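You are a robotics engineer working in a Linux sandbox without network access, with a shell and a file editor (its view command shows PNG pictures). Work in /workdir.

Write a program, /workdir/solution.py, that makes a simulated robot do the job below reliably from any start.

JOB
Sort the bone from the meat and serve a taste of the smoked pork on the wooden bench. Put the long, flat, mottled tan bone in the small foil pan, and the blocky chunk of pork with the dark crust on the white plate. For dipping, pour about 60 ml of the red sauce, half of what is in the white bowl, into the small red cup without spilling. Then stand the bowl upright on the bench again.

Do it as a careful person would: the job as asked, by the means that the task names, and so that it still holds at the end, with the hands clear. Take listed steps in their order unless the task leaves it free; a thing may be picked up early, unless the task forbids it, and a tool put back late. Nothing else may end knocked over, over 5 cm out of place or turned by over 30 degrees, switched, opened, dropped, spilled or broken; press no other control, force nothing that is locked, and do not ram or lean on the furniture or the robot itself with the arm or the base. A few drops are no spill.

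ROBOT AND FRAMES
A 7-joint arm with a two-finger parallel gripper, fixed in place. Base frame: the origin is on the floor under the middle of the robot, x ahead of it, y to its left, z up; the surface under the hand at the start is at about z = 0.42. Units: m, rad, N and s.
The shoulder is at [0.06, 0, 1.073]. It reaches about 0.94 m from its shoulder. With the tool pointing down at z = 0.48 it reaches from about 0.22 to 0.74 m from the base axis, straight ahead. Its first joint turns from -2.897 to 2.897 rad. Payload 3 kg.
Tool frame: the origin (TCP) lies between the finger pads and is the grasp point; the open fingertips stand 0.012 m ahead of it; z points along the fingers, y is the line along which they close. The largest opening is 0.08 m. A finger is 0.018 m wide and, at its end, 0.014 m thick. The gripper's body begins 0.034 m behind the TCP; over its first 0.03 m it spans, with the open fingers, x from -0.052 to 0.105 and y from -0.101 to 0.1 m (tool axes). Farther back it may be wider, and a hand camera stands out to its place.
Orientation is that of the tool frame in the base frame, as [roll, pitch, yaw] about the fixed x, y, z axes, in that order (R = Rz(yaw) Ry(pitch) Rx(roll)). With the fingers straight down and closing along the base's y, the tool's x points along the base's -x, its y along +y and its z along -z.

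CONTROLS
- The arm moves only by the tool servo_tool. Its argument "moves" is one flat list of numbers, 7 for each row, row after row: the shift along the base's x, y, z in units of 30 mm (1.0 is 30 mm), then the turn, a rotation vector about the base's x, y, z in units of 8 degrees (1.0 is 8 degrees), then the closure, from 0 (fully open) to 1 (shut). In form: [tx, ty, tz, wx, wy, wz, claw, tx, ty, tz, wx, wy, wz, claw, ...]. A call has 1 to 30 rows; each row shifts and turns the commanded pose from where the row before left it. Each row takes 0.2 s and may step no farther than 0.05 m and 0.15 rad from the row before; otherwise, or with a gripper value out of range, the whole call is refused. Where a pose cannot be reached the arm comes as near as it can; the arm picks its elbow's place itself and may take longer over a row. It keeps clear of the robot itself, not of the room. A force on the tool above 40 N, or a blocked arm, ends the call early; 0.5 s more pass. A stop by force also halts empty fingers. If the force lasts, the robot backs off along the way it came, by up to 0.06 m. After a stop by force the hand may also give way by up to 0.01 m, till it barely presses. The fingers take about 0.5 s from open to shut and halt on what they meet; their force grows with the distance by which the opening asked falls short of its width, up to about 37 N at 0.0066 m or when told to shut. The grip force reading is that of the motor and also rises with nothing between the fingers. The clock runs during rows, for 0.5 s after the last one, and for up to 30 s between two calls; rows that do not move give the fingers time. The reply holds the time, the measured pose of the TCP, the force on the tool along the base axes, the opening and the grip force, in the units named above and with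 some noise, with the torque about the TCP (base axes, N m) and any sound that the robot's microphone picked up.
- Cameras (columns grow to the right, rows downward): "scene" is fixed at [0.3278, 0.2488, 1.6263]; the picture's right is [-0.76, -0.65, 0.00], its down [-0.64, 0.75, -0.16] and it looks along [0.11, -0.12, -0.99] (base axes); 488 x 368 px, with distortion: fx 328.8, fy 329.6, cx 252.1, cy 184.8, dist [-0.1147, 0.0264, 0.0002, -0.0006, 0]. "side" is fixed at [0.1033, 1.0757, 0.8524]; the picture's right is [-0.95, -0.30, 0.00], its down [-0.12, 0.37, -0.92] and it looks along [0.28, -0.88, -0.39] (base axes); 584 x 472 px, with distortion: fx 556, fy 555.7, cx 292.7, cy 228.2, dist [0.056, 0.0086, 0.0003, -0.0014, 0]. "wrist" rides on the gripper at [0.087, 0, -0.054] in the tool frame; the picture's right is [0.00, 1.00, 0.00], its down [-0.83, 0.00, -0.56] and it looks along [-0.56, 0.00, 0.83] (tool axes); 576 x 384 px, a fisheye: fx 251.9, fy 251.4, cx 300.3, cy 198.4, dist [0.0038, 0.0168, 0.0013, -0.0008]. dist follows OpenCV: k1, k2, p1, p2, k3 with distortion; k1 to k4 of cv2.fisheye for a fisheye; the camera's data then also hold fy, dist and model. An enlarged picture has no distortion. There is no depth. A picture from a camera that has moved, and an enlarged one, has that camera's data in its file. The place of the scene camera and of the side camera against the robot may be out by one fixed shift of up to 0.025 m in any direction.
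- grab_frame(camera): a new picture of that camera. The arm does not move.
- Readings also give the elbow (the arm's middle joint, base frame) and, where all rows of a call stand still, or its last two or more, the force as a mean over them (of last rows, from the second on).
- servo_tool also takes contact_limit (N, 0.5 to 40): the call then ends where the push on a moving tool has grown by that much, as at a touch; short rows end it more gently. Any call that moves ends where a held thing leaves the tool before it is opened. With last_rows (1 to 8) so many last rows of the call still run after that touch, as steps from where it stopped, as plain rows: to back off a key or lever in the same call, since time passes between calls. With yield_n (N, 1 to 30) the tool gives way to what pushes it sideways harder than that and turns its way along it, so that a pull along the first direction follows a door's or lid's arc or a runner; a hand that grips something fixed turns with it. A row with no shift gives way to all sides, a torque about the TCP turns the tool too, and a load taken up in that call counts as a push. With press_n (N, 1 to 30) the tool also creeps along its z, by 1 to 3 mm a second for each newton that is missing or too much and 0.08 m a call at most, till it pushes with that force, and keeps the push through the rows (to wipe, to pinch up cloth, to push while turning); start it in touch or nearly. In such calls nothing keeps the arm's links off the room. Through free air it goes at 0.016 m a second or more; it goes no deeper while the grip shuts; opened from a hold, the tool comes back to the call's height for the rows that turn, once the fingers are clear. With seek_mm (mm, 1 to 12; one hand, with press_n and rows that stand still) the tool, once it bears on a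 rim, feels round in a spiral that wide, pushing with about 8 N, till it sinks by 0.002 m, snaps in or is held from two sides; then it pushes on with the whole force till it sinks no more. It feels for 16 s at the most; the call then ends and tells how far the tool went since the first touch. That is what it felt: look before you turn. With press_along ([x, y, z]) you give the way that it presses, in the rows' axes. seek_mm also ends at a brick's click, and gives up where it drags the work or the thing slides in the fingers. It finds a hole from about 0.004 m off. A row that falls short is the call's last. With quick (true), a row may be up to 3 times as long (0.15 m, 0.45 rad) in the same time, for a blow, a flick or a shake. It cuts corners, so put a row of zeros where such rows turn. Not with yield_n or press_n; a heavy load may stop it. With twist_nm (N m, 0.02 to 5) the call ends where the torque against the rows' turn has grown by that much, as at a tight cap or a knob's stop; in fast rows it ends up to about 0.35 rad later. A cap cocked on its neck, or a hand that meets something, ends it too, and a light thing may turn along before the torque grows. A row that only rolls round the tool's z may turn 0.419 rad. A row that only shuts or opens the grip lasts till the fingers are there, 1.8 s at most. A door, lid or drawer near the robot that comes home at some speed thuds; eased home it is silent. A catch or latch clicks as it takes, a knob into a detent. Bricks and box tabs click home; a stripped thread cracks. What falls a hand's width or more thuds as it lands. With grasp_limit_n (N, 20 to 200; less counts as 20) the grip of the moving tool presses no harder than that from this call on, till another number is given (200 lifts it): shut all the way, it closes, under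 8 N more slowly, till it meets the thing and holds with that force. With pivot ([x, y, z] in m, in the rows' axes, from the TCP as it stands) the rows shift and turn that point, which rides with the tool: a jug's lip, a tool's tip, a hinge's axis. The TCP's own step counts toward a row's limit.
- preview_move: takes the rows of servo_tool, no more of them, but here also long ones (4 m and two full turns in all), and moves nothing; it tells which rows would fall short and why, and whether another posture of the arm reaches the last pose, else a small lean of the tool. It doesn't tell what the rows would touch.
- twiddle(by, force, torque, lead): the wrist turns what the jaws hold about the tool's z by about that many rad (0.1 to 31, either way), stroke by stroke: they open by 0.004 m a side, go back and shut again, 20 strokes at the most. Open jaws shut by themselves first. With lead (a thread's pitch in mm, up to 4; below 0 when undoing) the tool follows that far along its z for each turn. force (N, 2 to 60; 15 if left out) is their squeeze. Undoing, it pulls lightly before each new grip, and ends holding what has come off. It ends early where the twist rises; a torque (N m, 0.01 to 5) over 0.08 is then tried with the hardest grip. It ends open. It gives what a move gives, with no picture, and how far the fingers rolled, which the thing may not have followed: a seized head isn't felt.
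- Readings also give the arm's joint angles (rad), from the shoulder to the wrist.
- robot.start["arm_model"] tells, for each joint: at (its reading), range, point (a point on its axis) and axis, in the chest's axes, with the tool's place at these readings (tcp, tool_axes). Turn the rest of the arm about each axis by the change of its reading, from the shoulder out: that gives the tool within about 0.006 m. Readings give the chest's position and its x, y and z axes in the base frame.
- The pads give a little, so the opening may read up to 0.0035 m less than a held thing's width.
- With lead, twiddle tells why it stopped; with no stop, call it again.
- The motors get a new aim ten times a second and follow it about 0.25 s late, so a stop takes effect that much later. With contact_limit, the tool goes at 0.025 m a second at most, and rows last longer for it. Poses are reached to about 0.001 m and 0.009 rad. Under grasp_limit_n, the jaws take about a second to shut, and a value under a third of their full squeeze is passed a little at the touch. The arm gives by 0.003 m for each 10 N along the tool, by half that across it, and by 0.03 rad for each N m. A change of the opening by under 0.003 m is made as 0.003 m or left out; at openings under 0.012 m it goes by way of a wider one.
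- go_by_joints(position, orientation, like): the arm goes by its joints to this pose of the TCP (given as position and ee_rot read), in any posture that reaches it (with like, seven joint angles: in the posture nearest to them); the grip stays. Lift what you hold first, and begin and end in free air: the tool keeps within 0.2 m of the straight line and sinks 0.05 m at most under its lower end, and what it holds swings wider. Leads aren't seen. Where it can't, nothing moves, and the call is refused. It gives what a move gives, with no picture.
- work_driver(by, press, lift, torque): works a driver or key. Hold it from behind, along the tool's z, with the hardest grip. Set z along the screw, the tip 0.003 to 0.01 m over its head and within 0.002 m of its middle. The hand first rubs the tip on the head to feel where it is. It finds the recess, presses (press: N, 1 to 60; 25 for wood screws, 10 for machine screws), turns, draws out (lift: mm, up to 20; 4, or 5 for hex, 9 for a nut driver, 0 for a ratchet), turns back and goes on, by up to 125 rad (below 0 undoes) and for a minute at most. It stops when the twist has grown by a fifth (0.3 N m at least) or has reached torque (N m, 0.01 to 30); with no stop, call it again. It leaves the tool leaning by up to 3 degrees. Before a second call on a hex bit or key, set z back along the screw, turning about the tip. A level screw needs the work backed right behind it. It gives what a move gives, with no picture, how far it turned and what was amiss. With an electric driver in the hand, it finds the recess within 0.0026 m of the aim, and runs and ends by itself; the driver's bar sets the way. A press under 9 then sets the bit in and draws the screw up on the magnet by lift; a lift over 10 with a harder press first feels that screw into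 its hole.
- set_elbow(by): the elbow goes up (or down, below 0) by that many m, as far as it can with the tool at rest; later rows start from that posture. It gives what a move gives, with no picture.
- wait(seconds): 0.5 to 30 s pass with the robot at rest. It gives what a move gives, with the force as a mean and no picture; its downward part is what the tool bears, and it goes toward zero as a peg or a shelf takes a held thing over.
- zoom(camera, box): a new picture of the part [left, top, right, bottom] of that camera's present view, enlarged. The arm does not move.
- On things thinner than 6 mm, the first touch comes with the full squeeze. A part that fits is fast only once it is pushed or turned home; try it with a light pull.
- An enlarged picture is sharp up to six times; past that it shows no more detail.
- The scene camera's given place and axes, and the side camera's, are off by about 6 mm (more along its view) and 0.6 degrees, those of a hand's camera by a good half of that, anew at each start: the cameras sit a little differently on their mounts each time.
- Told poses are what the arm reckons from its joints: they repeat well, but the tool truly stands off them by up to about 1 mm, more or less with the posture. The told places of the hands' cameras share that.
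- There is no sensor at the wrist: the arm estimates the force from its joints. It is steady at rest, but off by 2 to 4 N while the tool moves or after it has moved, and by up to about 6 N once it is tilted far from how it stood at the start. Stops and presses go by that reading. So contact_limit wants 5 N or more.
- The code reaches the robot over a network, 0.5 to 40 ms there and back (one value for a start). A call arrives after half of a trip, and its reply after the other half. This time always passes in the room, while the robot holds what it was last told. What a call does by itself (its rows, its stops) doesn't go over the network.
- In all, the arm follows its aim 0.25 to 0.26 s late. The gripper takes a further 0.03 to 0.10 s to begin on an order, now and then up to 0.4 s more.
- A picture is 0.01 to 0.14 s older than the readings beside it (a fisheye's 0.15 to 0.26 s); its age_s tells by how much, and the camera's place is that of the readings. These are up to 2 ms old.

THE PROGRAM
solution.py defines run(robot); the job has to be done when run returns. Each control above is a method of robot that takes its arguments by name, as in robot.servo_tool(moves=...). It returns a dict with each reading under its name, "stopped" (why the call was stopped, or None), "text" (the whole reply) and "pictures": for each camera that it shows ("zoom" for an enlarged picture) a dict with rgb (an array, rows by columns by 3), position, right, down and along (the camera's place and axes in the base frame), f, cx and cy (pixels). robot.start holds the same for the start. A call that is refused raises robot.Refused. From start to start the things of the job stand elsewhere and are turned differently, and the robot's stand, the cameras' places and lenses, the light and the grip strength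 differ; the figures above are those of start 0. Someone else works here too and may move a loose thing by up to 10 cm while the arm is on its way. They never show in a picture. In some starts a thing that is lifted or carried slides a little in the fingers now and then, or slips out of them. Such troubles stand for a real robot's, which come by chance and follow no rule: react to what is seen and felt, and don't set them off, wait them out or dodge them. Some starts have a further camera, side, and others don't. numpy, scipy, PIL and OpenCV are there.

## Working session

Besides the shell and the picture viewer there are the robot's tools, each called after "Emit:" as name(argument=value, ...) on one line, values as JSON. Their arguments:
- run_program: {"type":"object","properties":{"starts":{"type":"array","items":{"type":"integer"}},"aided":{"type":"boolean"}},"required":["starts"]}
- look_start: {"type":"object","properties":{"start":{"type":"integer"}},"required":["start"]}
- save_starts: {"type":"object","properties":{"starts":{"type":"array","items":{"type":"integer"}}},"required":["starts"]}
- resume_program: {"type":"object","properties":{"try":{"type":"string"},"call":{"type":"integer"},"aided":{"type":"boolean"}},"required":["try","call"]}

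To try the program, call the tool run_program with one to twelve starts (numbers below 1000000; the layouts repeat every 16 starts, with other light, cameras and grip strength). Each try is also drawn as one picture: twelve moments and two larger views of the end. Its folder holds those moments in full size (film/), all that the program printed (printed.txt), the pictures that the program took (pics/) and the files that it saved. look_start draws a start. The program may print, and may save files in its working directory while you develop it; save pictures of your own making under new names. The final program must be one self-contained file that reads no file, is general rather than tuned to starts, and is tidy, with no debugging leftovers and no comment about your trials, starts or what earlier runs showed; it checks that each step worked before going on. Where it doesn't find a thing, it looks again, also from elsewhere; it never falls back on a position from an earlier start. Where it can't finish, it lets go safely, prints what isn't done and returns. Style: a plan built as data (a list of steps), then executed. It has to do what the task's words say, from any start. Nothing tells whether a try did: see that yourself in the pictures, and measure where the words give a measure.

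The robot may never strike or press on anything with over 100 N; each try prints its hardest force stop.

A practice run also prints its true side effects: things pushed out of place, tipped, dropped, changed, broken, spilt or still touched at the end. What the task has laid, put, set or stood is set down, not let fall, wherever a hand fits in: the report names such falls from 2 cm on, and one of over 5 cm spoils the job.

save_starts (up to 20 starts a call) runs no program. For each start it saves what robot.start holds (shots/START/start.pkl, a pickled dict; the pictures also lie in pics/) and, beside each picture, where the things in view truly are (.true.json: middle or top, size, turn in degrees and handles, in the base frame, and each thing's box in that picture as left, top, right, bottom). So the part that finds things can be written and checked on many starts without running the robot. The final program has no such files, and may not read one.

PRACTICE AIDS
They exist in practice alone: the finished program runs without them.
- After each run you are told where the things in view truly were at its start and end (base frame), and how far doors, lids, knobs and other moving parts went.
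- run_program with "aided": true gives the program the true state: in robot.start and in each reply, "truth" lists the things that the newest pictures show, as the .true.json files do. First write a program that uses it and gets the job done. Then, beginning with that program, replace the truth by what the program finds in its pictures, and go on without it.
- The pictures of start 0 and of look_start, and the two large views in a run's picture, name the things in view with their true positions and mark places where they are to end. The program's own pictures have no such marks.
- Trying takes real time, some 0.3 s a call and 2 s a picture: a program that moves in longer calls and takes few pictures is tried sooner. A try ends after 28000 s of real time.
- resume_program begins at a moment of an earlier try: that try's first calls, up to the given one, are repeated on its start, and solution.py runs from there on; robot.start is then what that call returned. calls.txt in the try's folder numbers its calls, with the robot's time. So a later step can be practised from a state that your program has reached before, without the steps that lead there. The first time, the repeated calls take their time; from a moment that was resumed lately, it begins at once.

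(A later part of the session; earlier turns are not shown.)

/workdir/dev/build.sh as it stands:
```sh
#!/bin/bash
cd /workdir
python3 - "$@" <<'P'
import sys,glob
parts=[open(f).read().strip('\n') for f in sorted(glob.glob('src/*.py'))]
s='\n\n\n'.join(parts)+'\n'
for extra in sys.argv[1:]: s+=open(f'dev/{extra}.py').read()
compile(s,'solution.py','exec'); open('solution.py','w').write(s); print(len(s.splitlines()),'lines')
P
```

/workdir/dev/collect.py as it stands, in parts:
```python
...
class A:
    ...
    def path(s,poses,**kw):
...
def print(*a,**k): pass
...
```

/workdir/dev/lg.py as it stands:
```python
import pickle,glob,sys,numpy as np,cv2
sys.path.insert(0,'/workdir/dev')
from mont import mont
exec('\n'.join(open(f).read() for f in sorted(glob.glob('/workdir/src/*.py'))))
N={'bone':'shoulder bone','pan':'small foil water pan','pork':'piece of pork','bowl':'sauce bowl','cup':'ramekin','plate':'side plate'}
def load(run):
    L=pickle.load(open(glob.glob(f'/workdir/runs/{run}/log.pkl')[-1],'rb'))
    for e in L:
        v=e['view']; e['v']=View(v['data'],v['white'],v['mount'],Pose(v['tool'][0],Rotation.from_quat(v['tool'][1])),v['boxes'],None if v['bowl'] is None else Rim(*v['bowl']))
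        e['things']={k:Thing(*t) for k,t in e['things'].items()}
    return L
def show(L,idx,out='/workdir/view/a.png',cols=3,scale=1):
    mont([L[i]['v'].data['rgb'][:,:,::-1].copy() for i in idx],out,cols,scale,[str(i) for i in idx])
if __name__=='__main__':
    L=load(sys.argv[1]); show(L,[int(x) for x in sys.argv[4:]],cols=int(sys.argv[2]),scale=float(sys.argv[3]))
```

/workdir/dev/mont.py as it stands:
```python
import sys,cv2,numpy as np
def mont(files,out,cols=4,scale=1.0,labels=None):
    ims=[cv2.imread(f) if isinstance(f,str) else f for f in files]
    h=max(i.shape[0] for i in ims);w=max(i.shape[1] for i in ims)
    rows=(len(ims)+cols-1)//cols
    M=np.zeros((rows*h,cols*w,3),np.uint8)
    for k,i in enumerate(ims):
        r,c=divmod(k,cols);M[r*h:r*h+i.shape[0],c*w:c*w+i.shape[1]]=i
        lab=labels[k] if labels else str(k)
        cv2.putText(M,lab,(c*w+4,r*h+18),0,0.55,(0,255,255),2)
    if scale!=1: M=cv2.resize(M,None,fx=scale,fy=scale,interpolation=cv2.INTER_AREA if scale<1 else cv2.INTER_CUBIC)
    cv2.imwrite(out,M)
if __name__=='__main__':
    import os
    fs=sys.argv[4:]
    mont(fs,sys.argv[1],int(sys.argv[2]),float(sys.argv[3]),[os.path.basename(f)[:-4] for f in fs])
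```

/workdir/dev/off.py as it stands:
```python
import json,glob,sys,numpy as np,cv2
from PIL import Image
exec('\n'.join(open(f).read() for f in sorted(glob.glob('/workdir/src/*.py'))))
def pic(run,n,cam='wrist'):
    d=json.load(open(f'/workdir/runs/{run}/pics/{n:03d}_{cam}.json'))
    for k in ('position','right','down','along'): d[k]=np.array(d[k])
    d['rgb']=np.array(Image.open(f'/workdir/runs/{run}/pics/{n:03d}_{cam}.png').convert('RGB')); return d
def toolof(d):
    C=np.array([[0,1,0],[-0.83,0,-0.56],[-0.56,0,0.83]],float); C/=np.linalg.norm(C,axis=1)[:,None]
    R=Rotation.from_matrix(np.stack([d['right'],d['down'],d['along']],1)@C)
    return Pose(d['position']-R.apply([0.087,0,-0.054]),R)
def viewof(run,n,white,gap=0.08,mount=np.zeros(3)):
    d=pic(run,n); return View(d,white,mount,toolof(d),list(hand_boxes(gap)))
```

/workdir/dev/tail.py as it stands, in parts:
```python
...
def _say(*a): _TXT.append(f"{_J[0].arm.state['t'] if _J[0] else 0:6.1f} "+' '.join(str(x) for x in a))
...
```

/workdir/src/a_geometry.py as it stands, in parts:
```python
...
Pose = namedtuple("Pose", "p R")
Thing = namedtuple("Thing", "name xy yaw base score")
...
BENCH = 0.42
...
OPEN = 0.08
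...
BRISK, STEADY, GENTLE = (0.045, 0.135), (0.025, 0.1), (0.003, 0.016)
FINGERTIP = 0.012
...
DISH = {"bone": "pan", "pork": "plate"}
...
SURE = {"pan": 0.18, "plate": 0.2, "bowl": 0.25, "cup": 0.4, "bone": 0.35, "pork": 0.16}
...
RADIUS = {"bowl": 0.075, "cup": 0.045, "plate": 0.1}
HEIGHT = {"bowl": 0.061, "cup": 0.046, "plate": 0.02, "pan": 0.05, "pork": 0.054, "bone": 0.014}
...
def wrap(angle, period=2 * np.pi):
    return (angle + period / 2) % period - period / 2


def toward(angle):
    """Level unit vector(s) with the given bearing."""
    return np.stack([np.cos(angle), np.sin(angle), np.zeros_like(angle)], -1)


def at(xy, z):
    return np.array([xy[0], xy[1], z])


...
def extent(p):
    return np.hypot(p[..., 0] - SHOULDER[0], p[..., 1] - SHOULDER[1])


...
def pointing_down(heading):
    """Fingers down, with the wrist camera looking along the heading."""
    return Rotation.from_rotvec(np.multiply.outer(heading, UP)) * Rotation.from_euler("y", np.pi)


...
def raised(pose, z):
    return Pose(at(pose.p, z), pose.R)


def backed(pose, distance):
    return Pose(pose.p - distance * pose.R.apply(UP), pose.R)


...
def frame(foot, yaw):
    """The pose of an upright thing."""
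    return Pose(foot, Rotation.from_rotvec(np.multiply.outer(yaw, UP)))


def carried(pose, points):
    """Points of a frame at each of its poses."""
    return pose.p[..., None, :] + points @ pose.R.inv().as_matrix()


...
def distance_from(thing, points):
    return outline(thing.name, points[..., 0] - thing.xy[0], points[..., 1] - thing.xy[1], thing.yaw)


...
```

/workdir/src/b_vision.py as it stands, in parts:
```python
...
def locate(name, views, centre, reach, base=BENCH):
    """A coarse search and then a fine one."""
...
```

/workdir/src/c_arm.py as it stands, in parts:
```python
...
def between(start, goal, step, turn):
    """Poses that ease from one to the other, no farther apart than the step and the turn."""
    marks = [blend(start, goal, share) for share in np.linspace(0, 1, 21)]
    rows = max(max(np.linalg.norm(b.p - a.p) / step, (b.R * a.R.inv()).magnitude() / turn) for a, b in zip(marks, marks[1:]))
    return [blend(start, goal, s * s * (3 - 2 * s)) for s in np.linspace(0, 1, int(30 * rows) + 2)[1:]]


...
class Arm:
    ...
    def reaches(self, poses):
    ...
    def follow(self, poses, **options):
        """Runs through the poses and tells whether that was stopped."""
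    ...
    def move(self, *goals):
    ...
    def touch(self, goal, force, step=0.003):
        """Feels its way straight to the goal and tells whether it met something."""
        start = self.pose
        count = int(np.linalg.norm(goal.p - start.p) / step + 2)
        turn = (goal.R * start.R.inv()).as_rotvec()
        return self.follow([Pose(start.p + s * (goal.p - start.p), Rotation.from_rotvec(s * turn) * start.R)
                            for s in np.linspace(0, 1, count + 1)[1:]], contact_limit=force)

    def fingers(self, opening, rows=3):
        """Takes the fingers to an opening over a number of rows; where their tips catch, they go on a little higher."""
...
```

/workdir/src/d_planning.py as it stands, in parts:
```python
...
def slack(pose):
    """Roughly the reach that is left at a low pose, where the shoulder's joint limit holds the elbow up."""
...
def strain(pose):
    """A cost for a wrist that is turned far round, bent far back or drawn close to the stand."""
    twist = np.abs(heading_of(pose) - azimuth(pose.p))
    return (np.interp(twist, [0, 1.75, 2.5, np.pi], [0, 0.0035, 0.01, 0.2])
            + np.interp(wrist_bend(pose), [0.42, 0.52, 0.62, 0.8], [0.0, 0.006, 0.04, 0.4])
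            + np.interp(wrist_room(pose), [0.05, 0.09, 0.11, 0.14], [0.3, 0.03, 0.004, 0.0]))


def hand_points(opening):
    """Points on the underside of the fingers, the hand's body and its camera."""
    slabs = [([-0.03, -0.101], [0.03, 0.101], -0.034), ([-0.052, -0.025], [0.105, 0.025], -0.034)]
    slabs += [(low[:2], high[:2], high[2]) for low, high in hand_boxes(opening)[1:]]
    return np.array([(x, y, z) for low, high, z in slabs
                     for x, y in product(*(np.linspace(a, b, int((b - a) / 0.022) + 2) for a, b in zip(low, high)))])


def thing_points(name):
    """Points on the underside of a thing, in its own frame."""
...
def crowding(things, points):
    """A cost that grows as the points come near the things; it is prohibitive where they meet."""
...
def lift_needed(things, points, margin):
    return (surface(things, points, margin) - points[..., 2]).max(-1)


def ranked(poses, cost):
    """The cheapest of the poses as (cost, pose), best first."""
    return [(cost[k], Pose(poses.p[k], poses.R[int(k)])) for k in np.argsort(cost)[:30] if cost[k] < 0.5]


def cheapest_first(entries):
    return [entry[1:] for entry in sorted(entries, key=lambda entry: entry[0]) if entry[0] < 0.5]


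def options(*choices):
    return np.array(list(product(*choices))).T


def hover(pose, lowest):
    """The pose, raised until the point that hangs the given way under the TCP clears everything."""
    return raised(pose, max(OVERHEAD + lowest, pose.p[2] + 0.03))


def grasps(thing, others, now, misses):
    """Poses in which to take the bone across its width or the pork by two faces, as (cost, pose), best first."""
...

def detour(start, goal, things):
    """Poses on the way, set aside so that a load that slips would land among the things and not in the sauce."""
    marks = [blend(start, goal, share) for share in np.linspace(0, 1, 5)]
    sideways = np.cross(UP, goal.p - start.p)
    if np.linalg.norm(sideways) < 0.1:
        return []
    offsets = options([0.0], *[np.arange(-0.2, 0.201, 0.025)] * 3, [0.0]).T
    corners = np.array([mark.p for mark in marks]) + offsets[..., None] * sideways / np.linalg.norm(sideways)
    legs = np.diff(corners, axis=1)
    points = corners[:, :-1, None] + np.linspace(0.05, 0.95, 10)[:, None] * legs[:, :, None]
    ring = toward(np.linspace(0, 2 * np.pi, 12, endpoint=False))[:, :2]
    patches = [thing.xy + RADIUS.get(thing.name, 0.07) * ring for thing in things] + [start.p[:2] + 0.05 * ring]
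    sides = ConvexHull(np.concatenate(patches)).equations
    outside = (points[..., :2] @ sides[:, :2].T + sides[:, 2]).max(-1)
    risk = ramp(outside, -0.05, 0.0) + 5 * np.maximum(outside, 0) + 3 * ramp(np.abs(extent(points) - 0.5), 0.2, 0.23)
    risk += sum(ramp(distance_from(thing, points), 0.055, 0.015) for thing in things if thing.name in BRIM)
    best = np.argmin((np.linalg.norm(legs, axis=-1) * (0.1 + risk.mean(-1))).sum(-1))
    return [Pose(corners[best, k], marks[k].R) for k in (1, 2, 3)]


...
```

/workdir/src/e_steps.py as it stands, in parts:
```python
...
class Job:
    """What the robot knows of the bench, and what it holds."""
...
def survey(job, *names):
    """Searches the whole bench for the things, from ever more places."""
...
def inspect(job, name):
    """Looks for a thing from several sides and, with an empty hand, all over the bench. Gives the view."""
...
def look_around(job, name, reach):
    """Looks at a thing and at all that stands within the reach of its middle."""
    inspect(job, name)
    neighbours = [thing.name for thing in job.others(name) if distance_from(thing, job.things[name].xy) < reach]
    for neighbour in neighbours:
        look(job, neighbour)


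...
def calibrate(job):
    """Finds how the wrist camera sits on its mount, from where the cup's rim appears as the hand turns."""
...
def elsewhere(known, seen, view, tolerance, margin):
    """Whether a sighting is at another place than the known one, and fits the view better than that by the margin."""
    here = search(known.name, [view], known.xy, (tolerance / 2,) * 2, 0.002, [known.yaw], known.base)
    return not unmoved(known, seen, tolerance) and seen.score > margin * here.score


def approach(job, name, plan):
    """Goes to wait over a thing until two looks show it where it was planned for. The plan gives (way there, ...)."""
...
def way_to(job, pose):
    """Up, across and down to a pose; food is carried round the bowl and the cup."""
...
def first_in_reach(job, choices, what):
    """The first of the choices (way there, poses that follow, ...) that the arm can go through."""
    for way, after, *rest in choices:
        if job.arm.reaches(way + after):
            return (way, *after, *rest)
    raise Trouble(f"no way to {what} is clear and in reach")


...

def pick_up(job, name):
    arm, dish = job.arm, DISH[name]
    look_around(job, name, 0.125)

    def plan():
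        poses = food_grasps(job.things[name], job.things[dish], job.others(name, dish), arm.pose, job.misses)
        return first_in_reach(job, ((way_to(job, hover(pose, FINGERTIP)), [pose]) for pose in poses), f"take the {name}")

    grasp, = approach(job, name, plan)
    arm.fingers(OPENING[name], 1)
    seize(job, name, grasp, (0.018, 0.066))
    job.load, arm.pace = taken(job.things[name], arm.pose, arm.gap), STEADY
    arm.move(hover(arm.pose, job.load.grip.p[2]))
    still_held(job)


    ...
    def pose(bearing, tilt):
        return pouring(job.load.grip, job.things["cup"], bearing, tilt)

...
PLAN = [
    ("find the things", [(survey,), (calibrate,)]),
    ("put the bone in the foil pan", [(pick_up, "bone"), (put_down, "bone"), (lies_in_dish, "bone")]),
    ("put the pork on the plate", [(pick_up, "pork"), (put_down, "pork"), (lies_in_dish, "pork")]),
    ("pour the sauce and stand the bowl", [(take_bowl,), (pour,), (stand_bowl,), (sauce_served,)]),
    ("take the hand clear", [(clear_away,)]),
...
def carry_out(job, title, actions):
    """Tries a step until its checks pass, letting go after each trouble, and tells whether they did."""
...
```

Emit:
run_program(starts=[134,135,136,137,138,139,140,141,142,143,144,145])

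```text
start 134: the program ran to its end; ended at 469 s after 187 calls; force stops 0; side effects: none; picture: runs/060_start134/film.png
truly, at the start (base frame, m): shoulder bone middle [0.38, 0.437, 0.426], turned 0.0 degrees; small foil water pan middle [0.58, 0.437, 0.445], turned -90.0 degrees; piece of pork middle [0.623, 0.082, 0.447], turned 73.0 degrees; side plate middle [0.554, -0.351, 0.43], turned 2.0 degrees; sauce bowl middle [0.411, 0.159, 0.451], turned -49.0 degrees; ramekin middle [0.329, -0.067, 0.443], turned -100.0 degrees; right deck bench top [0.49, -0.15, 0.42], turned -90.0 degrees
truly, at the end (base frame, m): shoulder bone middle [0.578, 0.423, 0.43], turned -91.0 degrees; small foil water pan middle [0.58, 0.437, 0.445], turned -90.0 degrees; piece of pork middle [0.557, -0.352, 0.453], turned 59.0 degrees; side plate middle [0.554, -0.351, 0.43], turned 2.0 degrees; sauce bowl middle [0.41, 0.158, 0.451], turned -60.0 degrees; ramekin middle [0.329, -0.067, 0.443], turned -100.0 degrees; right deck bench top [0.49, -0.15, 0.42], turned -90.0 degrees
About 59 ml of sauce are in the cup and 45 ml in the bowl.
The job is done.

start 135: the program ran to its end; ended at 410 s after 180 calls; force stops 1, the hardest at 40 N; side effects: none; picture: runs/060_start135/film.png
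truly, at the start (base frame, m): shoulder bone middle [0.336, 0.529, 0.426], turned 38.0 degrees; small foil water pan middle [0.542, 0.487, 0.445], turned -76.0 degrees; piece of pork middle [0.606, 0.186, 0.447], turned 171.0 degrees; side plate middle [0.54, -0.155, 0.43], turned 142.0 degrees; sauce bowl middle [0.442, 0.255, 0.451], turned -166.0 degrees; ramekin middle [0.399, 0.095, 0.443], turned -25.0 degrees; right deck bench top [0.49, 0.25, 0.42], turned -90.0 degrees
truly, at the end (base frame, m): shoulder bone middle [0.543, 0.484, 0.43], turned 79.0 degrees; small foil water pan middle [0.542, 0.487, 0.445], turned -76.0 degrees; piece of pork middle [0.545, -0.161, 0.453], turned 162.0 degrees; side plate middle [0.54, -0.155, 0.43], turned 142.0 degrees; sauce bowl middle [0.441, 0.257, 0.451], turned -163.0 degrees; ramekin middle [0.399, 0.095, 0.443], turned -25.0 degrees; right deck bench top [0.49, 0.25, 0.42], turned -90.0 degrees
About 63 ml of sauce are in the cup and 47 ml in the bowl.
The job is done.

start 136: the program ran to its end; ended at 421 s after 183 calls; force stops 0; side effects: none; picture: runs/060_start136/film.png
truly, at the start (base frame, m): shoulder bone middle [0.41, 0.389, 0.426], turned -4.0 degrees; small foil water pan middle [0.63, 0.372, 0.445], turned -90.0 degrees; piece of pork middle [0.629, 0.144, 0.447], turned -42.0 degrees; side plate middle [0.432, -0.29, 0.43], turned -70.0 degrees; sauce bowl middle [0.444, 0.236, 0.451], turned -84.0 degrees; ramekin middle [0.398, 0.021, 0.443], turned -42.0 degrees; right deck bench top [0.54, -0.1, 0.42], turned -90.0 degrees
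truly, at the end (base frame, m): shoulder bone middle [0.631, 0.377, 0.43], turned 84.0 degrees; small foil water pan middle [0.63, 0.372, 0.445], turned -90.0 degrees; piece of pork middle [0.432, -0.288, 0.453], turned -128.0 degrees; side plate middle [0.432, -0.29, 0.43], turned -70.0 degrees; sauce bowl middle [0.443, 0.238, 0.451], turned -82.0 degrees; ramekin middle [0.398, 0.021, 0.443], turned -42.0 degrees; right deck bench top [0.54, -0.1, 0.42], turned -90.0 degrees
About 62 ml of sauce are in the cup and 47 ml in the bowl.
The job is done.

start 137: the program ran to its end; ended at 439 s after 180 calls; force stops 0; side effects: none; picture: runs/060_start137/film.png
truly, at the start (base frame, m): shoulder bone middle [0.355, 0.303, 0.426], turned 13.0 degrees; small foil water pan middle [0.58, 0.368, 0.445], turned -90.0 degrees; piece of pork middle [0.623, 0.056, 0.447], turned 49.0 degrees; side plate middle [0.384, -0.342, 0.43], turned 31.0 degrees; sauce bowl middle [0.417, 0.145, 0.451], turned 72.0 degrees; ramekin middle [0.486, -0.051, 0.443], turned -125.0 degrees; right deck bench top [0.49, -0.15, 0.42], turned -90.0 degrees; meat claw middle [0.45, 0.596, 0.431], turned -90.0 degrees
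truly, at the end (base frame, m): shoulder bone middle [0.575, 0.374, 0.43], turned 89.0 degrees; small foil water pan middle [0.58, 0.368, 0.445], turned -90.0 degrees; piece of pork middle [0.384, -0.341, 0.453], turned 43.0 degrees; side plate middle [0.384, -0.342, 0.43], turned 31.0 degrees; sauce bowl middle [0.415, 0.143, 0.451], turned 73.0 degrees; ramekin middle [0.486, -0.051, 0.443], turned -125.0 degrees; right deck bench top [0.49, -0.15, 0.42], turned -90.0 degrees
About 59 ml of sauce are in the cup and 49 ml in the bowl.
The job is done.

start 138: the program ran to its end; ended at 455 s after 191 calls; force stops 0; side effects: none; picture: runs/060_start138/film.png
truly, at the start (base frame, m): shoulder bone middle [0.568, 0.03, 0.426], turned -45.0 degrees; small foil water pan middle [0.709, -0.111, 0.445], turned -135.0 degrees; piece of pork middle [0.58, -0.211, 0.447], turned 138.0 degrees; side plate middle [0.194, -0.436, 0.43], turned -115.0 degrees; sauce bowl middle [0.429, -0.089, 0.451], turned 39.0 degrees; ramekin middle [0.33, -0.267, 0.443], turned 93.0 degrees; right deck bench top [0.24, -0.453, 0.42], turned -135.0 degrees
truly, at the end (base frame, m): shoulder bone middle [0.698, -0.115, 0.43], turned -111.0 degrees; small foil water pan middle [0.709, -0.111, 0.445], turned -135.0 degrees; piece of pork middle [0.193, -0.44, 0.453], turned 17.0 degrees; side plate middle [0.194, -0.436, 0.43], turned -115.0 degrees; sauce bowl middle [0.429, -0.089, 0.451], turned 42.0 degrees; ramekin middle [0.33, -0.267, 0.443], turned 93.0 degrees; right deck bench top [0.24, -0.453, 0.42], turned -135.0 degrees
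About 60 ml of sauce are in the cup and 47 ml in the bowl.
The job is done.

start 139: the program ran to its end; ended at 476 s after 184 calls; force stops 0; side effects: none; picture: runs/060_start139/film.png
truly, at the start (base frame, m): shoulder bone middle [0.336, 0.272, 0.426], turned -175.0 degrees; small foil water pan middle [0.619, 0.328, 0.445], turned 179.0 degrees; piece of pork middle [0.591, 0.147, 0.447], turned -129.0 degrees; side plate middle [0.591, -0.333, 0.43], turned -60.0 degrees; sauce bowl middle [0.447, 0.062, 0.451], turned 97.0 degrees; ramekin middle [0.337, -0.269, 0.443], turned -17.0 degrees; right deck bench top [0.49, 0.05, 0.42], turned -90.0 degrees
truly, at the end (base frame, m): shoulder bone middle [0.619, 0.325, 0.43], turned -179.0 degrees; small foil water pan middle [0.619, 0.328, 0.445], turned 179.0 degrees; piece of pork middle [0.589, -0.335, 0.453], turned -120.0 degrees; side plate middle [0.591, -0.333, 0.43], turned -60.0 degrees; sauce bowl middle [0.447, 0.061, 0.451], turned 96.0 degrees; ramekin middle [0.337, -0.269, 0.443], turned -17.0 degrees; right deck bench top [0.49, 0.05, 0.42], turned -90.0 degrees
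About 59 ml of sauce are in the cup and 47 ml in the bowl.
The job is done.

start 140: the program ran to its end; ended at 480 s after 210 calls; force stops 0; side effects: none; picture: runs/060_start140/film.png
truly, at the start (base frame, m): shoulder bone middle [0.393, 0.121, 0.426], turned 123.0 degrees; small foil water pan middle [0.59, 0.118, 0.445], turned -7.0 degrees; piece of pork middle [0.629, -0.08, 0.447], turned -79.0 degrees; side plate middle [0.44, -0.484, 0.43], turned 76.0 degrees; sauce bowl middle [0.466, -0.149, 0.451], turned -177.0 degrees; ramekin middle [0.402, -0.294, 0.443], turned -79.0 degrees; right deck bench top [0.54, -0.15, 0.42], turned -90.0 degrees
truly, at the end (base frame, m): shoulder bone middle [0.592, 0.117, 0.43], turned -7.0 degrees; small foil water pan middle [0.59, 0.118, 0.445], turned -7.0 degrees; piece of pork middle [0.442, -0.482, 0.453], turned -142.0 degrees; side plate middle [0.44, -0.484, 0.43], turned 76.0 degrees; sauce bowl middle [0.467, -0.149, 0.451], turned 176.0 degrees; ramekin middle [0.402, -0.294, 0.443], turned -79.0 degrees; right deck bench top [0.54, -0.15, 0.42], turned -90.0 degrees
Trying to put the pork on the plate: a move was stopped in row 5: the held thing left the tool.
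While letting go: the pork slipped out of the fingers.
About 61 ml of sauce are in the cup and 50 ml in the bowl.
The job is done.

start 141: the program ran to its end; ended at 454 s after 217 calls; force stops 0; side effects: none; picture: runs/060_start141/film.png
truly, at the start (base frame, m): shoulder bone middle [0.453, 0.403, 0.426], turned -99.0 degrees; small foil water pan middle [0.614, 0.324, 0.445], turned -85.0 degrees; piece of pork middle [0.696, -0.115, 0.447], turned 82.0 degrees; side plate middle [0.43, -0.244, 0.43], turned -90.0 degrees; sauce bowl middle [0.415, 0.122, 0.451], turned -176.0 degrees; ramekin middle [0.583, 0.027, 0.443], turned -11.0 degrees; right deck bench top [0.54, 0.1, 0.42], turned -90.0 degrees
truly, at the end (base frame, m): shoulder bone middle [0.453, 0.403, 0.426], turned -99.0 degrees; small foil water pan middle [0.583, 0.398, 0.445], turned -85.0 degrees; piece of pork middle [0.432, -0.248, 0.453], turned 57.0 degrees; side plate middle [0.43, -0.244, 0.43], turned -90.0 degrees; sauce bowl middle [0.414, 0.122, 0.451], turned -172.0 degrees; ramekin middle [0.583, 0.027, 0.443], turned -11.0 degrees; right deck bench top [0.54, 0.1, 0.42], turned -90.0 degrees
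Trying to put the bone in the foil pan: the hand met something on its way to the bone.
Trying to put the bone in the foil pan: no way to take the bone is clear and in reach.
Trying to put the bone in the foil pan: no way to take the bone is clear and in reach.
Trying to put the bone in the foil pan: no way to take the bone is clear and in reach.
Trying to put the bone in the foil pan: no way to take the bone is clear and in reach.
Trying to put the bone in the foil pan: no way to take the bone is clear and in reach.
Trying to put the bone in the foil pan: no way to take the bone is clear and in reach.
Trying to put the bone in the foil pan: no way to take the bone is clear and in reach.
Trying to put the pork on the plate: a move was stopped in row 6: the held thing left the tool.
While letting go: the pork slipped out of the fingers.
About 56 ml of sauce are in the cup and 52 ml in the bowl.
Not done: put the bone in the foil pan.

start 142: the program ran to its end; ended at 434 s after 186 calls; force stops 0; side effects: none; picture: runs/060_start142/film.png
truly, at the start (base frame, m): shoulder bone middle [0.38, 0.436, 0.426], turned 0.0 degrees; small foil water pan middle [0.623, 0.351, 0.445], turned -93.0 degrees; piece of pork middle [0.566, 0.142, 0.447], turned -117.0 degrees; side plate middle [0.539, -0.22, 0.43], turned -27.0 degrees; sauce bowl middle [0.359, 0.177, 0.451], turned -73.0 degrees; ramekin middle [0.58, 0.038, 0.443], turned 179.0 degrees; right deck bench top [0.49, -0.15, 0.42], turned -90.0 degrees
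truly, at the end (base frame, m): shoulder bone middle [0.626, 0.347, 0.43], turned 63.0 degrees; small foil water pan middle [0.623, 0.351, 0.445], turned -93.0 degrees; piece of pork middle [0.541, -0.22, 0.453], turned 156.0 degrees; side plate middle [0.539, -0.22, 0.43], turned -27.0 degrees; sauce bowl middle [0.357, 0.177, 0.451], turned -75.0 degrees; ramekin middle [0.58, 0.038, 0.443], turned 179.0 degrees; right deck bench top [0.49, -0.15, 0.42], turned -90.0 degrees
About 55 ml of sauce are in the cup and 52 ml in the bowl.
The job is done.

start 143: the program ran to its end; ended at 449 s after 179 calls; force stops 0; side effects: none; picture: runs/060_start143/film.png
truly, at the start (base frame, m): shoulder bone middle [0.357, 0.25, 0.426], turned 148.0 degrees; small foil water pan middle [0.633, 0.303, 0.445], turned -82.0 degrees; piece of pork middle [0.641, 0.053, 0.447], turned 149.0 degrees; side plate middle [0.523, -0.462, 0.43], turned 32.0 degrees; sauce bowl middle [0.394, 0.049, 0.451], turned -180.0 degrees; ramekin middle [0.433, -0.197, 0.443], turned -30.0 degrees; right deck bench top [0.49, -0.15, 0.42], turned -90.0 degrees
truly, at the end (base frame, m): shoulder bone middle [0.629, 0.3, 0.43], turned -102.0 degrees; small foil water pan middle [0.633, 0.303, 0.445], turned -82.0 degrees; piece of pork middle [0.521, -0.466, 0.453], turned 135.0 degrees; side plate middle [0.523, -0.462, 0.43], turned 32.0 degrees; sauce bowl middle [0.393, 0.048, 0.451], turned -172.0 degrees; ramekin middle [0.433, -0.197, 0.443], turned -30.0 degrees; right deck bench top [0.49, -0.15, 0.42], turned -90.0 degrees
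About 58 ml of sauce are in the cup and 47 ml in the bowl.
The job is done.

start 144: the program ran to its end; ended at 473 s after 201 calls; force stops 0; side effects: none; picture: runs/060_start144/film.png
truly, at the start (base frame, m): shoulder bone middle [0.347, 0.209, 0.426], turned 2.0 degrees; small foil water pan middle [0.603, 0.352, 0.445], turned -119.0 degrees; piece of pork middle [0.59, 0.064, 0.447], turned -133.0 degrees; side plate middle [0.579, -0.309, 0.43], turned 96.0 degrees; sauce bowl middle [0.428, 0.021, 0.451], turned -75.0 degrees; ramekin middle [0.336, -0.188, 0.443], turned -35.0 degrees; right deck bench top [0.49, 0.15, 0.42], turned -90.0 degrees
truly, at the end (base frame, m): shoulder bone middle [0.608, 0.355, 0.43], turned 44.0 degrees; small foil water pan middle [0.603, 0.352, 0.445], turned -119.0 degrees; piece of pork middle [0.577, -0.31, 0.453], turned -120.0 degrees; side plate middle [0.579, -0.309, 0.43], turned 96.0 degrees; sauce bowl middle [0.427, 0.019, 0.451], turned -65.0 degrees; ramekin middle [0.336, -0.188, 0.443], turned -35.0 degrees; right deck bench top [0.49, 0.15, 0.42], turned -90.0 degrees
Trying to put the bone in the foil pan: a move was stopped in row 5: the held thing left the tool.
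While letting go: the bone slipped out of the fingers.
About 62 ml of sauce are in the cup and 44 ml in the bowl.
The job is done.

start 145: the program ran to its end; ended at 464 s after 199 calls; force stops 0; side effects: none; picture: runs/060_start145/film.png
truly, at the start (base frame, m): shoulder bone middle [0.35, 0.168, 0.426], turned -61.0 degrees; small foil water pan middle [0.627, 0.258, 0.445], turned 82.0 degrees; piece of pork middle [0.574, -0.279, 0.447], turned 174.0 degrees; side plate middle [0.408, -0.557, 0.43], turned -87.0 degrees; sauce bowl middle [0.448, -0.096, 0.451], turned -155.0 degrees; ramekin middle [0.364, -0.28, 0.443], turned -176.0 degrees; right deck bench top [0.49, -0.1, 0.42], turned -90.0 degrees
truly, at the end (base frame, m): shoulder bone middle [0.626, 0.257, 0.43], turned -94.0 degrees; small foil water pan middle [0.627, 0.258, 0.445], turned 82.0 degrees; piece of pork middle [0.409, -0.56, 0.453], turned 122.0 degrees; side plate middle [0.408, -0.557, 0.43], turned -87.0 degrees; sauce bowl middle [0.448, -0.095, 0.451], turned -158.0 degrees; ramekin middle [0.364, -0.28, 0.443], turned -176.0 degrees; right deck bench top [0.49, -0.1, 0.42], turned -90.0 degrees
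Trying to put the pork on the plate: a move was stopped in row 6: the held thing left the tool.
While letting go: the pork slipped out of the fingers.
About 63 ml of sauce are in the cup and 44 ml in the bowl.
The job is done.
```

```bash
cd /workdir; ls runs/060_start141/pics | grep wrist.png | head -22 | tr '\n' ' '; sed -n 20,45p runs/060_start141/calls.txt | tr '\n' ';'; F=$(ls runs/060_start141/pics/*wrist.png | sed -n '9,14p'); python3 dev/mont.py view/a.png 3 0.8 $F
```

```text
000_wrist.png 003_wrist.png 006_wrist.png 008_wrist.png 011_wrist.png 013_wrist.png 016_wrist.png 020_wrist.png 023_wrist.png 026_wrist.png 030_wrist.png 031_wrist.png 038_wrist.png 041_wrist.png 043_wrist.png 047_wrist.png 049_wrist.png 053_wrist.png 055_wrist.png 059_wrist.png 061_wrist.png 065_wrist.png 20 38.1 s grab_frame;21 41.0 s servo_tool;22 41.1 s grab_frame;23 43.5 s preview_move;24 46.3 s servo_tool;25 46.3 s grab_frame;26 47.1 s grab_frame;27 49.2 s servo_tool;28 52.4 s servo_tool;29 53.5 s servo_tool;30 54.5 s wait;31 57.1 s servo_tool;32 57.1 s grab_frame;33 60.4 s servo_tool;34 60.4 s grab_frame;35 62.9 s servo_tool;36 63.0 s grab_frame;37 64.8 s wait;38 66.8 s servo_tool;39 66.8 s grab_frame;40 69.6 s servo_tool;41 69.6 s grab_frame;42 71.5 s wait;43 73.4 s servo_tool;44 73.5 s grab_frame;45 76.2 s servo_tool;
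```

View /workdir/view/a.png

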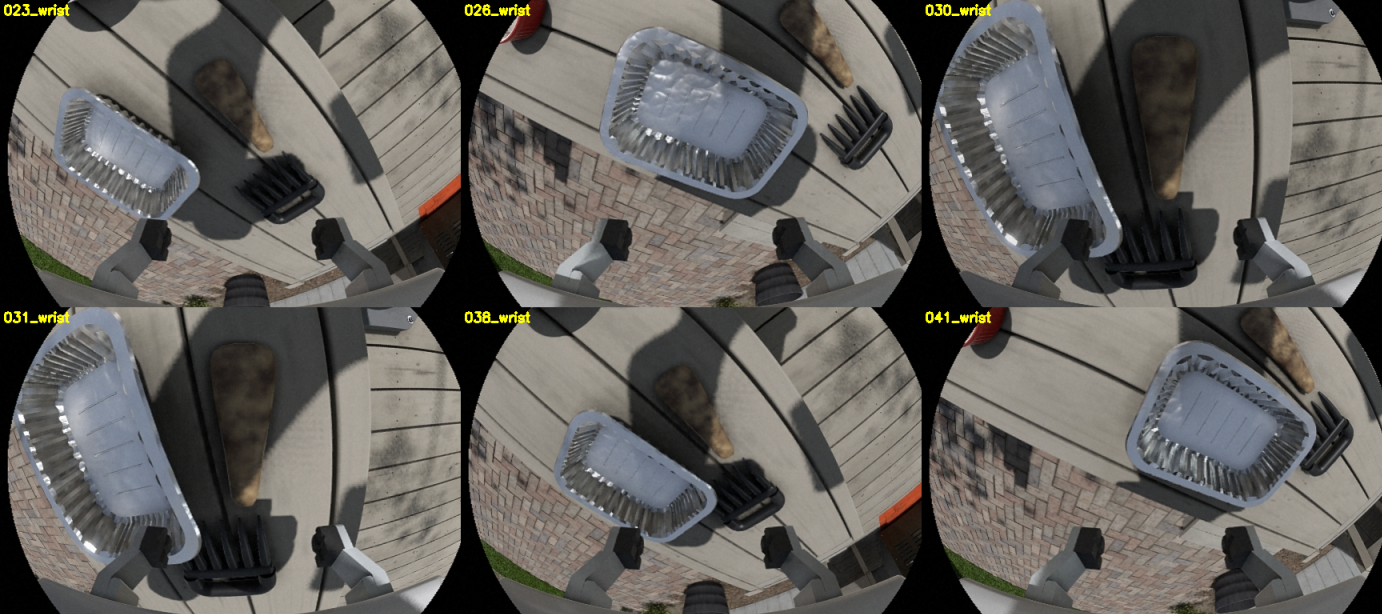

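```bash
cd /workdir; cat > dev/ev14.py <<'E'
import sys,glob,os; sys.path.insert(0,'/workdir/dev')
from lg import *
from multiprocessing import Pool
import cv2; cv2.setNumThreads(1)
def one(run):
    try: L=load(run)
    except Exception as e: return []
    out=[]; last=None
    for i,e in enumerate(L):
        v=e['v']; step=e['step']
        if not (step.startswith('pick_up') or step.startswith('take_bowl')) or v.data.get('model')!='fisheye' or v.bowl is not None: continue
        if not 0.495<v.tool.p[2]<0.53 or len(v.boxes)>5: continue
        if last is not None and np.linalg.norm(last-v.tool.p)<0.003: continue
        last=v.tool.p
        target='bowl' if 'bowl' in step else 'bone' if 'bone' in step else 'pork'
        for n,k in e['things'].items():
            if n==target or n not in ('pan','bowl','cup','pork') or distance_from(k,v.tool.p)>0.22 or N[n] not in e['truth']: continue
            tr=np.array(e['truth'][N[n]]['centre'][:2])
            seen=locate(n,[v],k.xy,(0.1,0.1),k.base)
            al=elsewhere(k,seen,v,0.012,1.4) and seen.score>=SURE[n]
            out.append((run,i,n,al,float(np.linalg.norm(k.xy-tr)),float(np.linalg.norm(seen.xy-tr)),seen.score,float(distance_from(k,v.tool.p)),float(distance_from(seen,v.tool.p))))
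    return out
if __name__=='__main__':
    runs=[os.path.basename(os.path.dirname(f)) for f in sorted(glob.glob('/workdir/runs/0[3-5]*/log.pkl'))][-70:]
    R=sum(Pool(os.cpu_count()).map(one,runs),[])
    print(len(runs),len(R),'alarms',sum(r[3] for r in R))
    for r in R:
        if r[3] or r[4]>0.02: print(r[:4],*(f'{x:.3f}' for x in r[4:]))
E
nproc; time timeout 570 python3 dev/ev14.py
```

```text
2
41 486 alarms 15
('039_start78', 23, 'pan', True) 0.002 0.059 0.204 0.106 0.101
('043_start85', 13, 'pork', True) 0.004 0.015 0.198 0.092 0.085
('043_start89', 21, 'bowl', True) 0.002 0.118 0.333 0.151 0.068
('043_start89', 22, 'bowl', True) 0.002 0.112 0.277 0.148 0.066
('043_start89', 34, 'pan', True) 0.004 0.085 0.180 0.129 0.047
('047_start94', 21, 'pan', True) 0.002 0.051 0.313 0.103 0.098
('047_start94', 32, 'cup', True) 0.001 0.099 0.457 0.157 0.137
('049_start117', 27, 'pan', True) 0.001 0.014 0.253 0.076 0.058
('059_start112', 69, 'pork', False) 0.039 0.011 0.142 0.189 0.160
('059_start112', 84, 'pork', False) 0.039 0.050 0.037 0.203 0.192
('059_start112', 91, 'pork', False) 0.039 0.054 0.000 0.171 0.162
('059_start112', 97, 'pork', False) 0.039 0.148 0.000 0.190 0.194
('059_start115', 74, 'pork', True) 0.021 0.004 0.335 0.144 0.144
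('059_start115', 80, 'pork', False) 0.021 0.164 0.000 0.200 0.340
('059_start118', 57, 'bowl', True) 0.001 0.052 0.280 0.089 0.049
('059_start118', 57, 'pork', False) 0.023 0.135 0.000 0.195 0.276
('059_start118', 68, 'pork', False) 0.023 0.039 0.037 0.139 0.098
('059_start118', 74, 'bowl', True) 0.001 0.037 0.428 0.167 0.131
('059_start118', 74, 'pork', False) 0.023 0.148 0.044 0.131 0.021
('059_start121', 11, 'bowl', True) 0.001 0.118 0.373 0.150 0.068
('059_start124', 45, 'pan', True) 0.002 0.013 0.359 0.096 0.093
('059_start124', 56, 'pan', True) 0.001 0.074 0.196 0.095 0.094
('059_start124', 103, 'pan', True) 0.004 0.049 0.188 0.069 0.071
('059_start126', 69, 'pork', False) 0.041 0.003 0.144 0.164 0.129
('059_start126', 75, 'pork', False) 0.041 0.034 0.082 0.175 0.122
real	1m34.421s
user	2m39.158s
sys	0m4.175s
```

```bash
cd /workdir; python3 - <<'E'
def edit(p,pairs):
    s=open(p).read()
    for a,b in pairs:
        assert s.count(a)==1,(a,s.count(a)); s=s.replace(a,b)
    open(p,'w').write(s)
edit('src/d_planning.py',[('''def detour(start, goal, things):''','''def slides(bone, others, now):
    """Ways to slide the bone under the shut fingertips to where it can be taken, as (first pose, last pose), best first."""
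    turn, pitch = options(np.linspace(0, 2 * np.pi, 12, endpoint=False), (-0.25, 0.0, 0.25))
    tips = at(bone.xy, bone.base + HEIGHT["bone"]) + 0.006 * toward(bone.yaw)
    R = pointing_down(bone.yaw + turn) * Rotation.from_rotvec(np.outer(pitch, [0.0, 1.0, 0.0]))
    on_top = backed(Pose(tips, R), FINGERTIP)
    body = carried(frame(at(bone.xy, tips[2] - 0.004), bone.yaw), thing_points("bone"))
    found = []
    for length, bearing in product((0.02, 0.035, 0.05), np.linspace(0, 2 * np.pi, 12, endpoint=False)):
        shift = length * toward(bone.yaw + bearing)
        ways = grasps(bone._replace(xy=bone.xy + shift[:2]), others, now, 0)
        if ways and lift_needed(others, np.concatenate([body + shift / 2, body + shift]), 0.002) <= 0:
            cost = sum(crowding(others, carried(on_top, hand_points(0.0)) + share * shift) for share in (0, 1))
            cost += ways[0][0] + length + strain(on_top) + 0.03 * np.abs(pitch) + 3 * np.maximum(0.003 - slack(on_top), 0)
            found += [(total, pose, Pose(pose.p + shift, pose.R)) for total, pose in ranked(on_top, cost)[:2]]
    return cheapest_first(found)


def detour(start, goal, things):''')])
edit('src/e_steps.py',[('''def pick_up(job, name):
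    arm, dish = job.arm, DISH[name]
    look_around(job, name, 0.125)
''','''def slide_bone(job):
    """Presses on the bone and slides it away from what leaves the fingers no room round it."""
    arm = job.arm

    def plan():
        ways = slides(job.things["bone"], job.others("bone"), arm.pose)
        choices = ((way_to(job, hover(first, FINGERTIP)), [first, last]) for first, last in ways)
        return first_in_reach(job, choices, "take or slide the bone")

    first, last = approach(job, "bone", plan)
    arm.fingers(0.0)
    if arm.touch(raised(first, first.p[2] - 0.008), 6) and arm.pose.p[2] < first.p[2] + 0.008:
        arm.follow(between(arm.pose, raised(last, arm.pose.p[2]), *GENTLE), press_n=7)
    arm.move(hover(arm.pose, FINGERTIP))
    arm.fingers(OPEN)
    look_around(job, "bone", 0.125)


def pick_up(job, name):
    arm, dish = job.arm, DISH[name]
    look_around(job, name, 0.125)
    if name == "bone" and not grasps(job.things[name], job.others(name), arm.pose, job.misses):
        slide_bone(job)
''')])
E
cat > /tmp/t.py <<'E'
import sys,time; sys.path.insert(0,'/workdir/dev')
from off import *
T=lambda n,x,y,d,b=BENCH: Thing(n,np.array([x,y]),np.radians(d),b,1)
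now=Pose(np.array([.45,.4,.6]),pointing_down(0.8))
for bone,others in ((T('bone',.453,.403,-99),[T('pan',.583,.398,-85),T('bowl',.415,.122,0),T('cup',.583,.027,0)]),
                    (T('bone',.603,.319,100,.422),[T('pan',.58,.331,90),T('bowl',.355,.14,0)]),
                    (T('bone',.52,.122,90),[T('pan',.583,.398,-85),T('bowl',.415,.122,0)])):
    t=time.time(); print(len(grasps(bone,others,now,0))); w=slides(bone,others,now); print(len(w),time.time()-t)
    for a,b in w[:3]: print(np.round(a.p,3),np.round(np.degrees(a.R.as_euler('xyz'))),np.round(b.p-a.p,3))
E
python3 /tmp/t.py
```

```text
0
32 0.43504858016967773
[0.452 0.397 0.446] [-180.    0. -159.] [-0.049  0.008  0.   ]
[0.452 0.397 0.446] [-180.    0. -159.] [-0.047 -0.018  0.   ]
[0.452 0.397 0.446] [180.   0. 171.] [-0.049  0.008  0.   ]
0
2 0.34352612495422363
[0.602 0.325 0.448] [-180.    0. -140.] [-0.019  0.007  0.   ]
[0.602 0.325 0.448] [-180.    0. -170.] [-0.019  0.007  0.   ]
0
0 0.3395700454711914
```

```bash
cd /workdir; sed -n 1,22p runs/060_start141/calls.txt | tr '\n' ';'; cat dev/exp_replay.py | head -30
```

```text
1 0.9 s servo_tool;2 4.3 s servo_tool;3 4.3 s grab_frame;4 6.6 s servo_tool;5 6.7 s grab_frame;6 9.0 s servo_tool;7 9.0 s grab_frame;8 24.8 s servo_tool;9 24.9 s grab_frame;10 25.9 s servo_tool;11 25.9 s grab_frame;12 26.0 s zoom;13 28.9 s servo_tool;14 28.9 s grab_frame;15 29.1 s zoom;16 34.0 s servo_tool;17 34.0 s grab_frame;18 34.1 s zoom;19 38.1 s servo_tool;20 38.1 s grab_frame;21 41.0 s servo_tool;22 41.1 s grab_frame;

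def run(robot):
    arm=Arm(robot); arm.claw=1.0; arm.pace=GENTLE
    grip=Pose(np.array(GP),Rotation.from_quat(GQ))
    def rep(tag):
        o=robot.grab_frame(camera='wrist'); t=[t for t in o['truth'] if t['name']=='sauce bowl']
        if t: print(tag,arm.state['t'],np.round(arm.pose.R.inv().apply(t[0]['centre']-arm.pose.p)*1e3),t[0]['tilt'],arm.gap,arm.state['finger_force'])
        return t
    t=rep('start')
    if SHOW: print(t)
    foot=compose(arm.pose,grip).p; lip=compose(arm.pose,grip).R.apply([1.,0,0]); b=np.arctan2(lip[1],lip[0])
    def at_(z): 
        f=frame(at(foot,z),b); return compose(Pose(f.p,tipped(b,np.radians(TILT))*f.R),inverse(grip))
    if LIMIT: arm.follow([arm.pose]*4,grasp_limit_n=LIMIT); rep('limit')
    if TILT: arm.move(at_(foot[2]+.005)); rep('tilt')
    arm.pace=PACE; arm.move(at_(.497)); rep('up')
GP=[0.0032730026281495017, -0.04926518960347094, 0.06184186762659555];GQ=[-0.7221125474812434, 0.674328503008617, -0.1134861266138682, -0.10466822758835512];B=-2.182129569481217
PACE=(0.003,0.02);LIMIT=0;TILT=0;SHOW=0
```

```bash
cd /workdir; python3 - <<'E'
def edit(p,pairs):
    s=open(p).read()
    for a,b in pairs:
        assert s.count(a)==1,(a,s.count(a)); s=s.replace(a,b)
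    open(p,'w').write(s)
edit('src/d_planning.py',[('''def slides(bone, others, now):''','''def astray(things, start, points):
    """How far the points lie outside the part of the bench that is spanned by the things and a starting place."""
    ring = toward(np.linspace(0, 2 * np.pi, 12, endpoint=False))[:, :2]
    patches = [thing.xy + RADIUS.get(thing.name, 0.07) * ring for thing in things] + [start[:2] + 0.05 * ring]
    sides = ConvexHull(np.concatenate(patches)).equations
    return (points[..., :2] @ sides[:, :2].T + sides[:, 2]).max(-1)


def slides(bone, others, now):'''),
('''    ring = toward(np.linspace(0, 2 * np.pi, 12, endpoint=False))[:, :2]
    patches = [thing.xy + RADIUS.get(thing.name, 0.07) * ring for thing in things] + [start.p[:2] + 0.05 * ring]
    sides = ConvexHull(np.concatenate(patches)).equations
    outside = (points[..., :2] @ sides[:, :2].T + sides[:, 2]).max(-1)
''','''    outside = astray(things, start.p, points)
'''),
('product((0.02, 0.035, 0.05), np','product((0.02, 0.035, 0.055, 0.08), np'),
('''            found += [(total''','''            cost += np.interp(astray(others, tips, tips + shift), [-0.05, -0.01, 0.015], [0.0, 0.02, 0.5])
            found += [(total''')])
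E
python3 /tmp/t.py
cat > dev/exp_drag.py <<'E'

# ======== experiment: leave the bone where it cannot be taken, then do the bone step
def _jam(job,rng):
    arm=job.arm; bone=job.things['bone']; others=job.others('bone')
    bench=[t for t in _T.values() if 'bench' in t['name']][0]
    claw=[t for t in _T.values() if t['name'] not in _N.values() and 'bench' not in t['name']]
    if not grasps(bone,others,arm.pose,0): return
    best=None
    for _ in range(4000):
        shift=rng.uniform(0.02,0.2)*toward(rng.uniform(0,2*np.pi)); b=bone._replace(xy=bone.xy+shift[:2])
        if abs(b.xy[0]-bench['top'][0])>0.15 or not 0.33<extent(b.xy)<0.65: continue
        if any(np.linalg.norm(b.xy-t['centre'][:2])<0.13 for t in claw): continue
        body=carried(frame(at(bone.xy,BENCH),bone.yaw),thing_points('bone'))
        if min(distance_from(t,body+s*shift).min() for t in others for s in (.3,.6,.8,1))<0.013: continue
        if grasps(b,others,arm.pose,0): continue
        turn,pitch=options(np.linspace(0,2*np.pi,12,endpoint=False),(-0.25,0.0,0.25))
        tips=at(bone.xy,BENCH+HEIGHT['bone'])+0.006*toward(bone.yaw)
        top=backed(Pose(tips,pointing_down(bone.yaw+turn)*Rotation.from_rotvec(np.outer(pitch,[0,1.,0]))),FINGERTIP)
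        cost=sum(crowding(others,carried(top,hand_points(0.0))+s*shift) for s in (0,.5,1))+strain(top)+0.03*np.abs(pitch)
        r=ranked(top,cost)
        if not r or r[0][0]>0.12: continue
        first=r[0][1]; last=Pose(first.p+shift,first.R); way=way_to(job,hover(first,FINGERTIP))
        if not arm.reaches(way+[first,last]): continue
        arm.move(*way); arm.fingers(0.0); arm.touch(raised(first,first.p[2]-0.008),6)
        arm.follow(between(arm.pose,raised(last,arm.pose.p[2]),*GENTLE),press_n=7)
        arm.move(hover(arm.pose,FINGERTIP)); arm.fingers(OPEN)
        job.things['bone']=b; inspect(job,'bone')
        print('jam',np.round(shift[:2]*1e3),'went',np.round((job.things['bone'].xy-bone.xy)*1e3),'turned',round(np.degrees(wrap(job.things['bone'].yaw-bone.yaw))),min(others,key=lambda t:distance_from(t,b.xy)).name,len(grasps(job.things['bone'],others,arm.pose,0))); return
    print('no jam')
_sb=slide_bone
def slide_bone(job):
    b=job.things['bone']; _say('SLIDE'); _sb(job); a=job.things['bone']
    print('slid',np.round((a.xy-b.xy)*1e3),round(np.degrees(wrap(a.yaw-b.yaw))),len(grasps(a,job.others('bone'),job.arm.pose,0)))
def _exp(robot):
    job=Job(robot); _J[0]=job
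    survey(job); calibrate(job); look_around(job,'bone',0.3)
    rng=np.random.default_rng(int(abs(robot.start['pictures']['wrist']['f'])*1000))
    _jam(job,rng)
    print(carry_out(job,*PLAN[1]))
_run=_exp
E
dev/build.sh tail exp_drag
```

```text
0
36 0.5531964302062988
[0.452 0.397 0.446] [-180.    0. -159.] [-0.05  -0.062  0.   ]
[0.452 0.397 0.446] [-180.    0. -129.] [-0.013 -0.079  0.   ]
[0.452 0.397 0.446] [-180.    0. -159.] [-0.013 -0.079  0.   ]
0
2 0.4185781478881836
[0.602 0.325 0.448] [-180.    0. -140.] [-0.019  0.007  0.   ]
[0.602 0.325 0.448] [-180.    0. -170.] [-0.019  0.007  0.   ]
0
14 0.4444773197174072
[0.523 0.127 0.446] [-180.   14.  -30.] [0.04  0.069 0.   ]
[0.523 0.127 0.446] [-180.  -14.  150.] [0.04  0.069 0.   ]
[0.523 0.129 0.446] [-180.  -14. -150.] [0.    0.055 0.   ]
1484 lines
```

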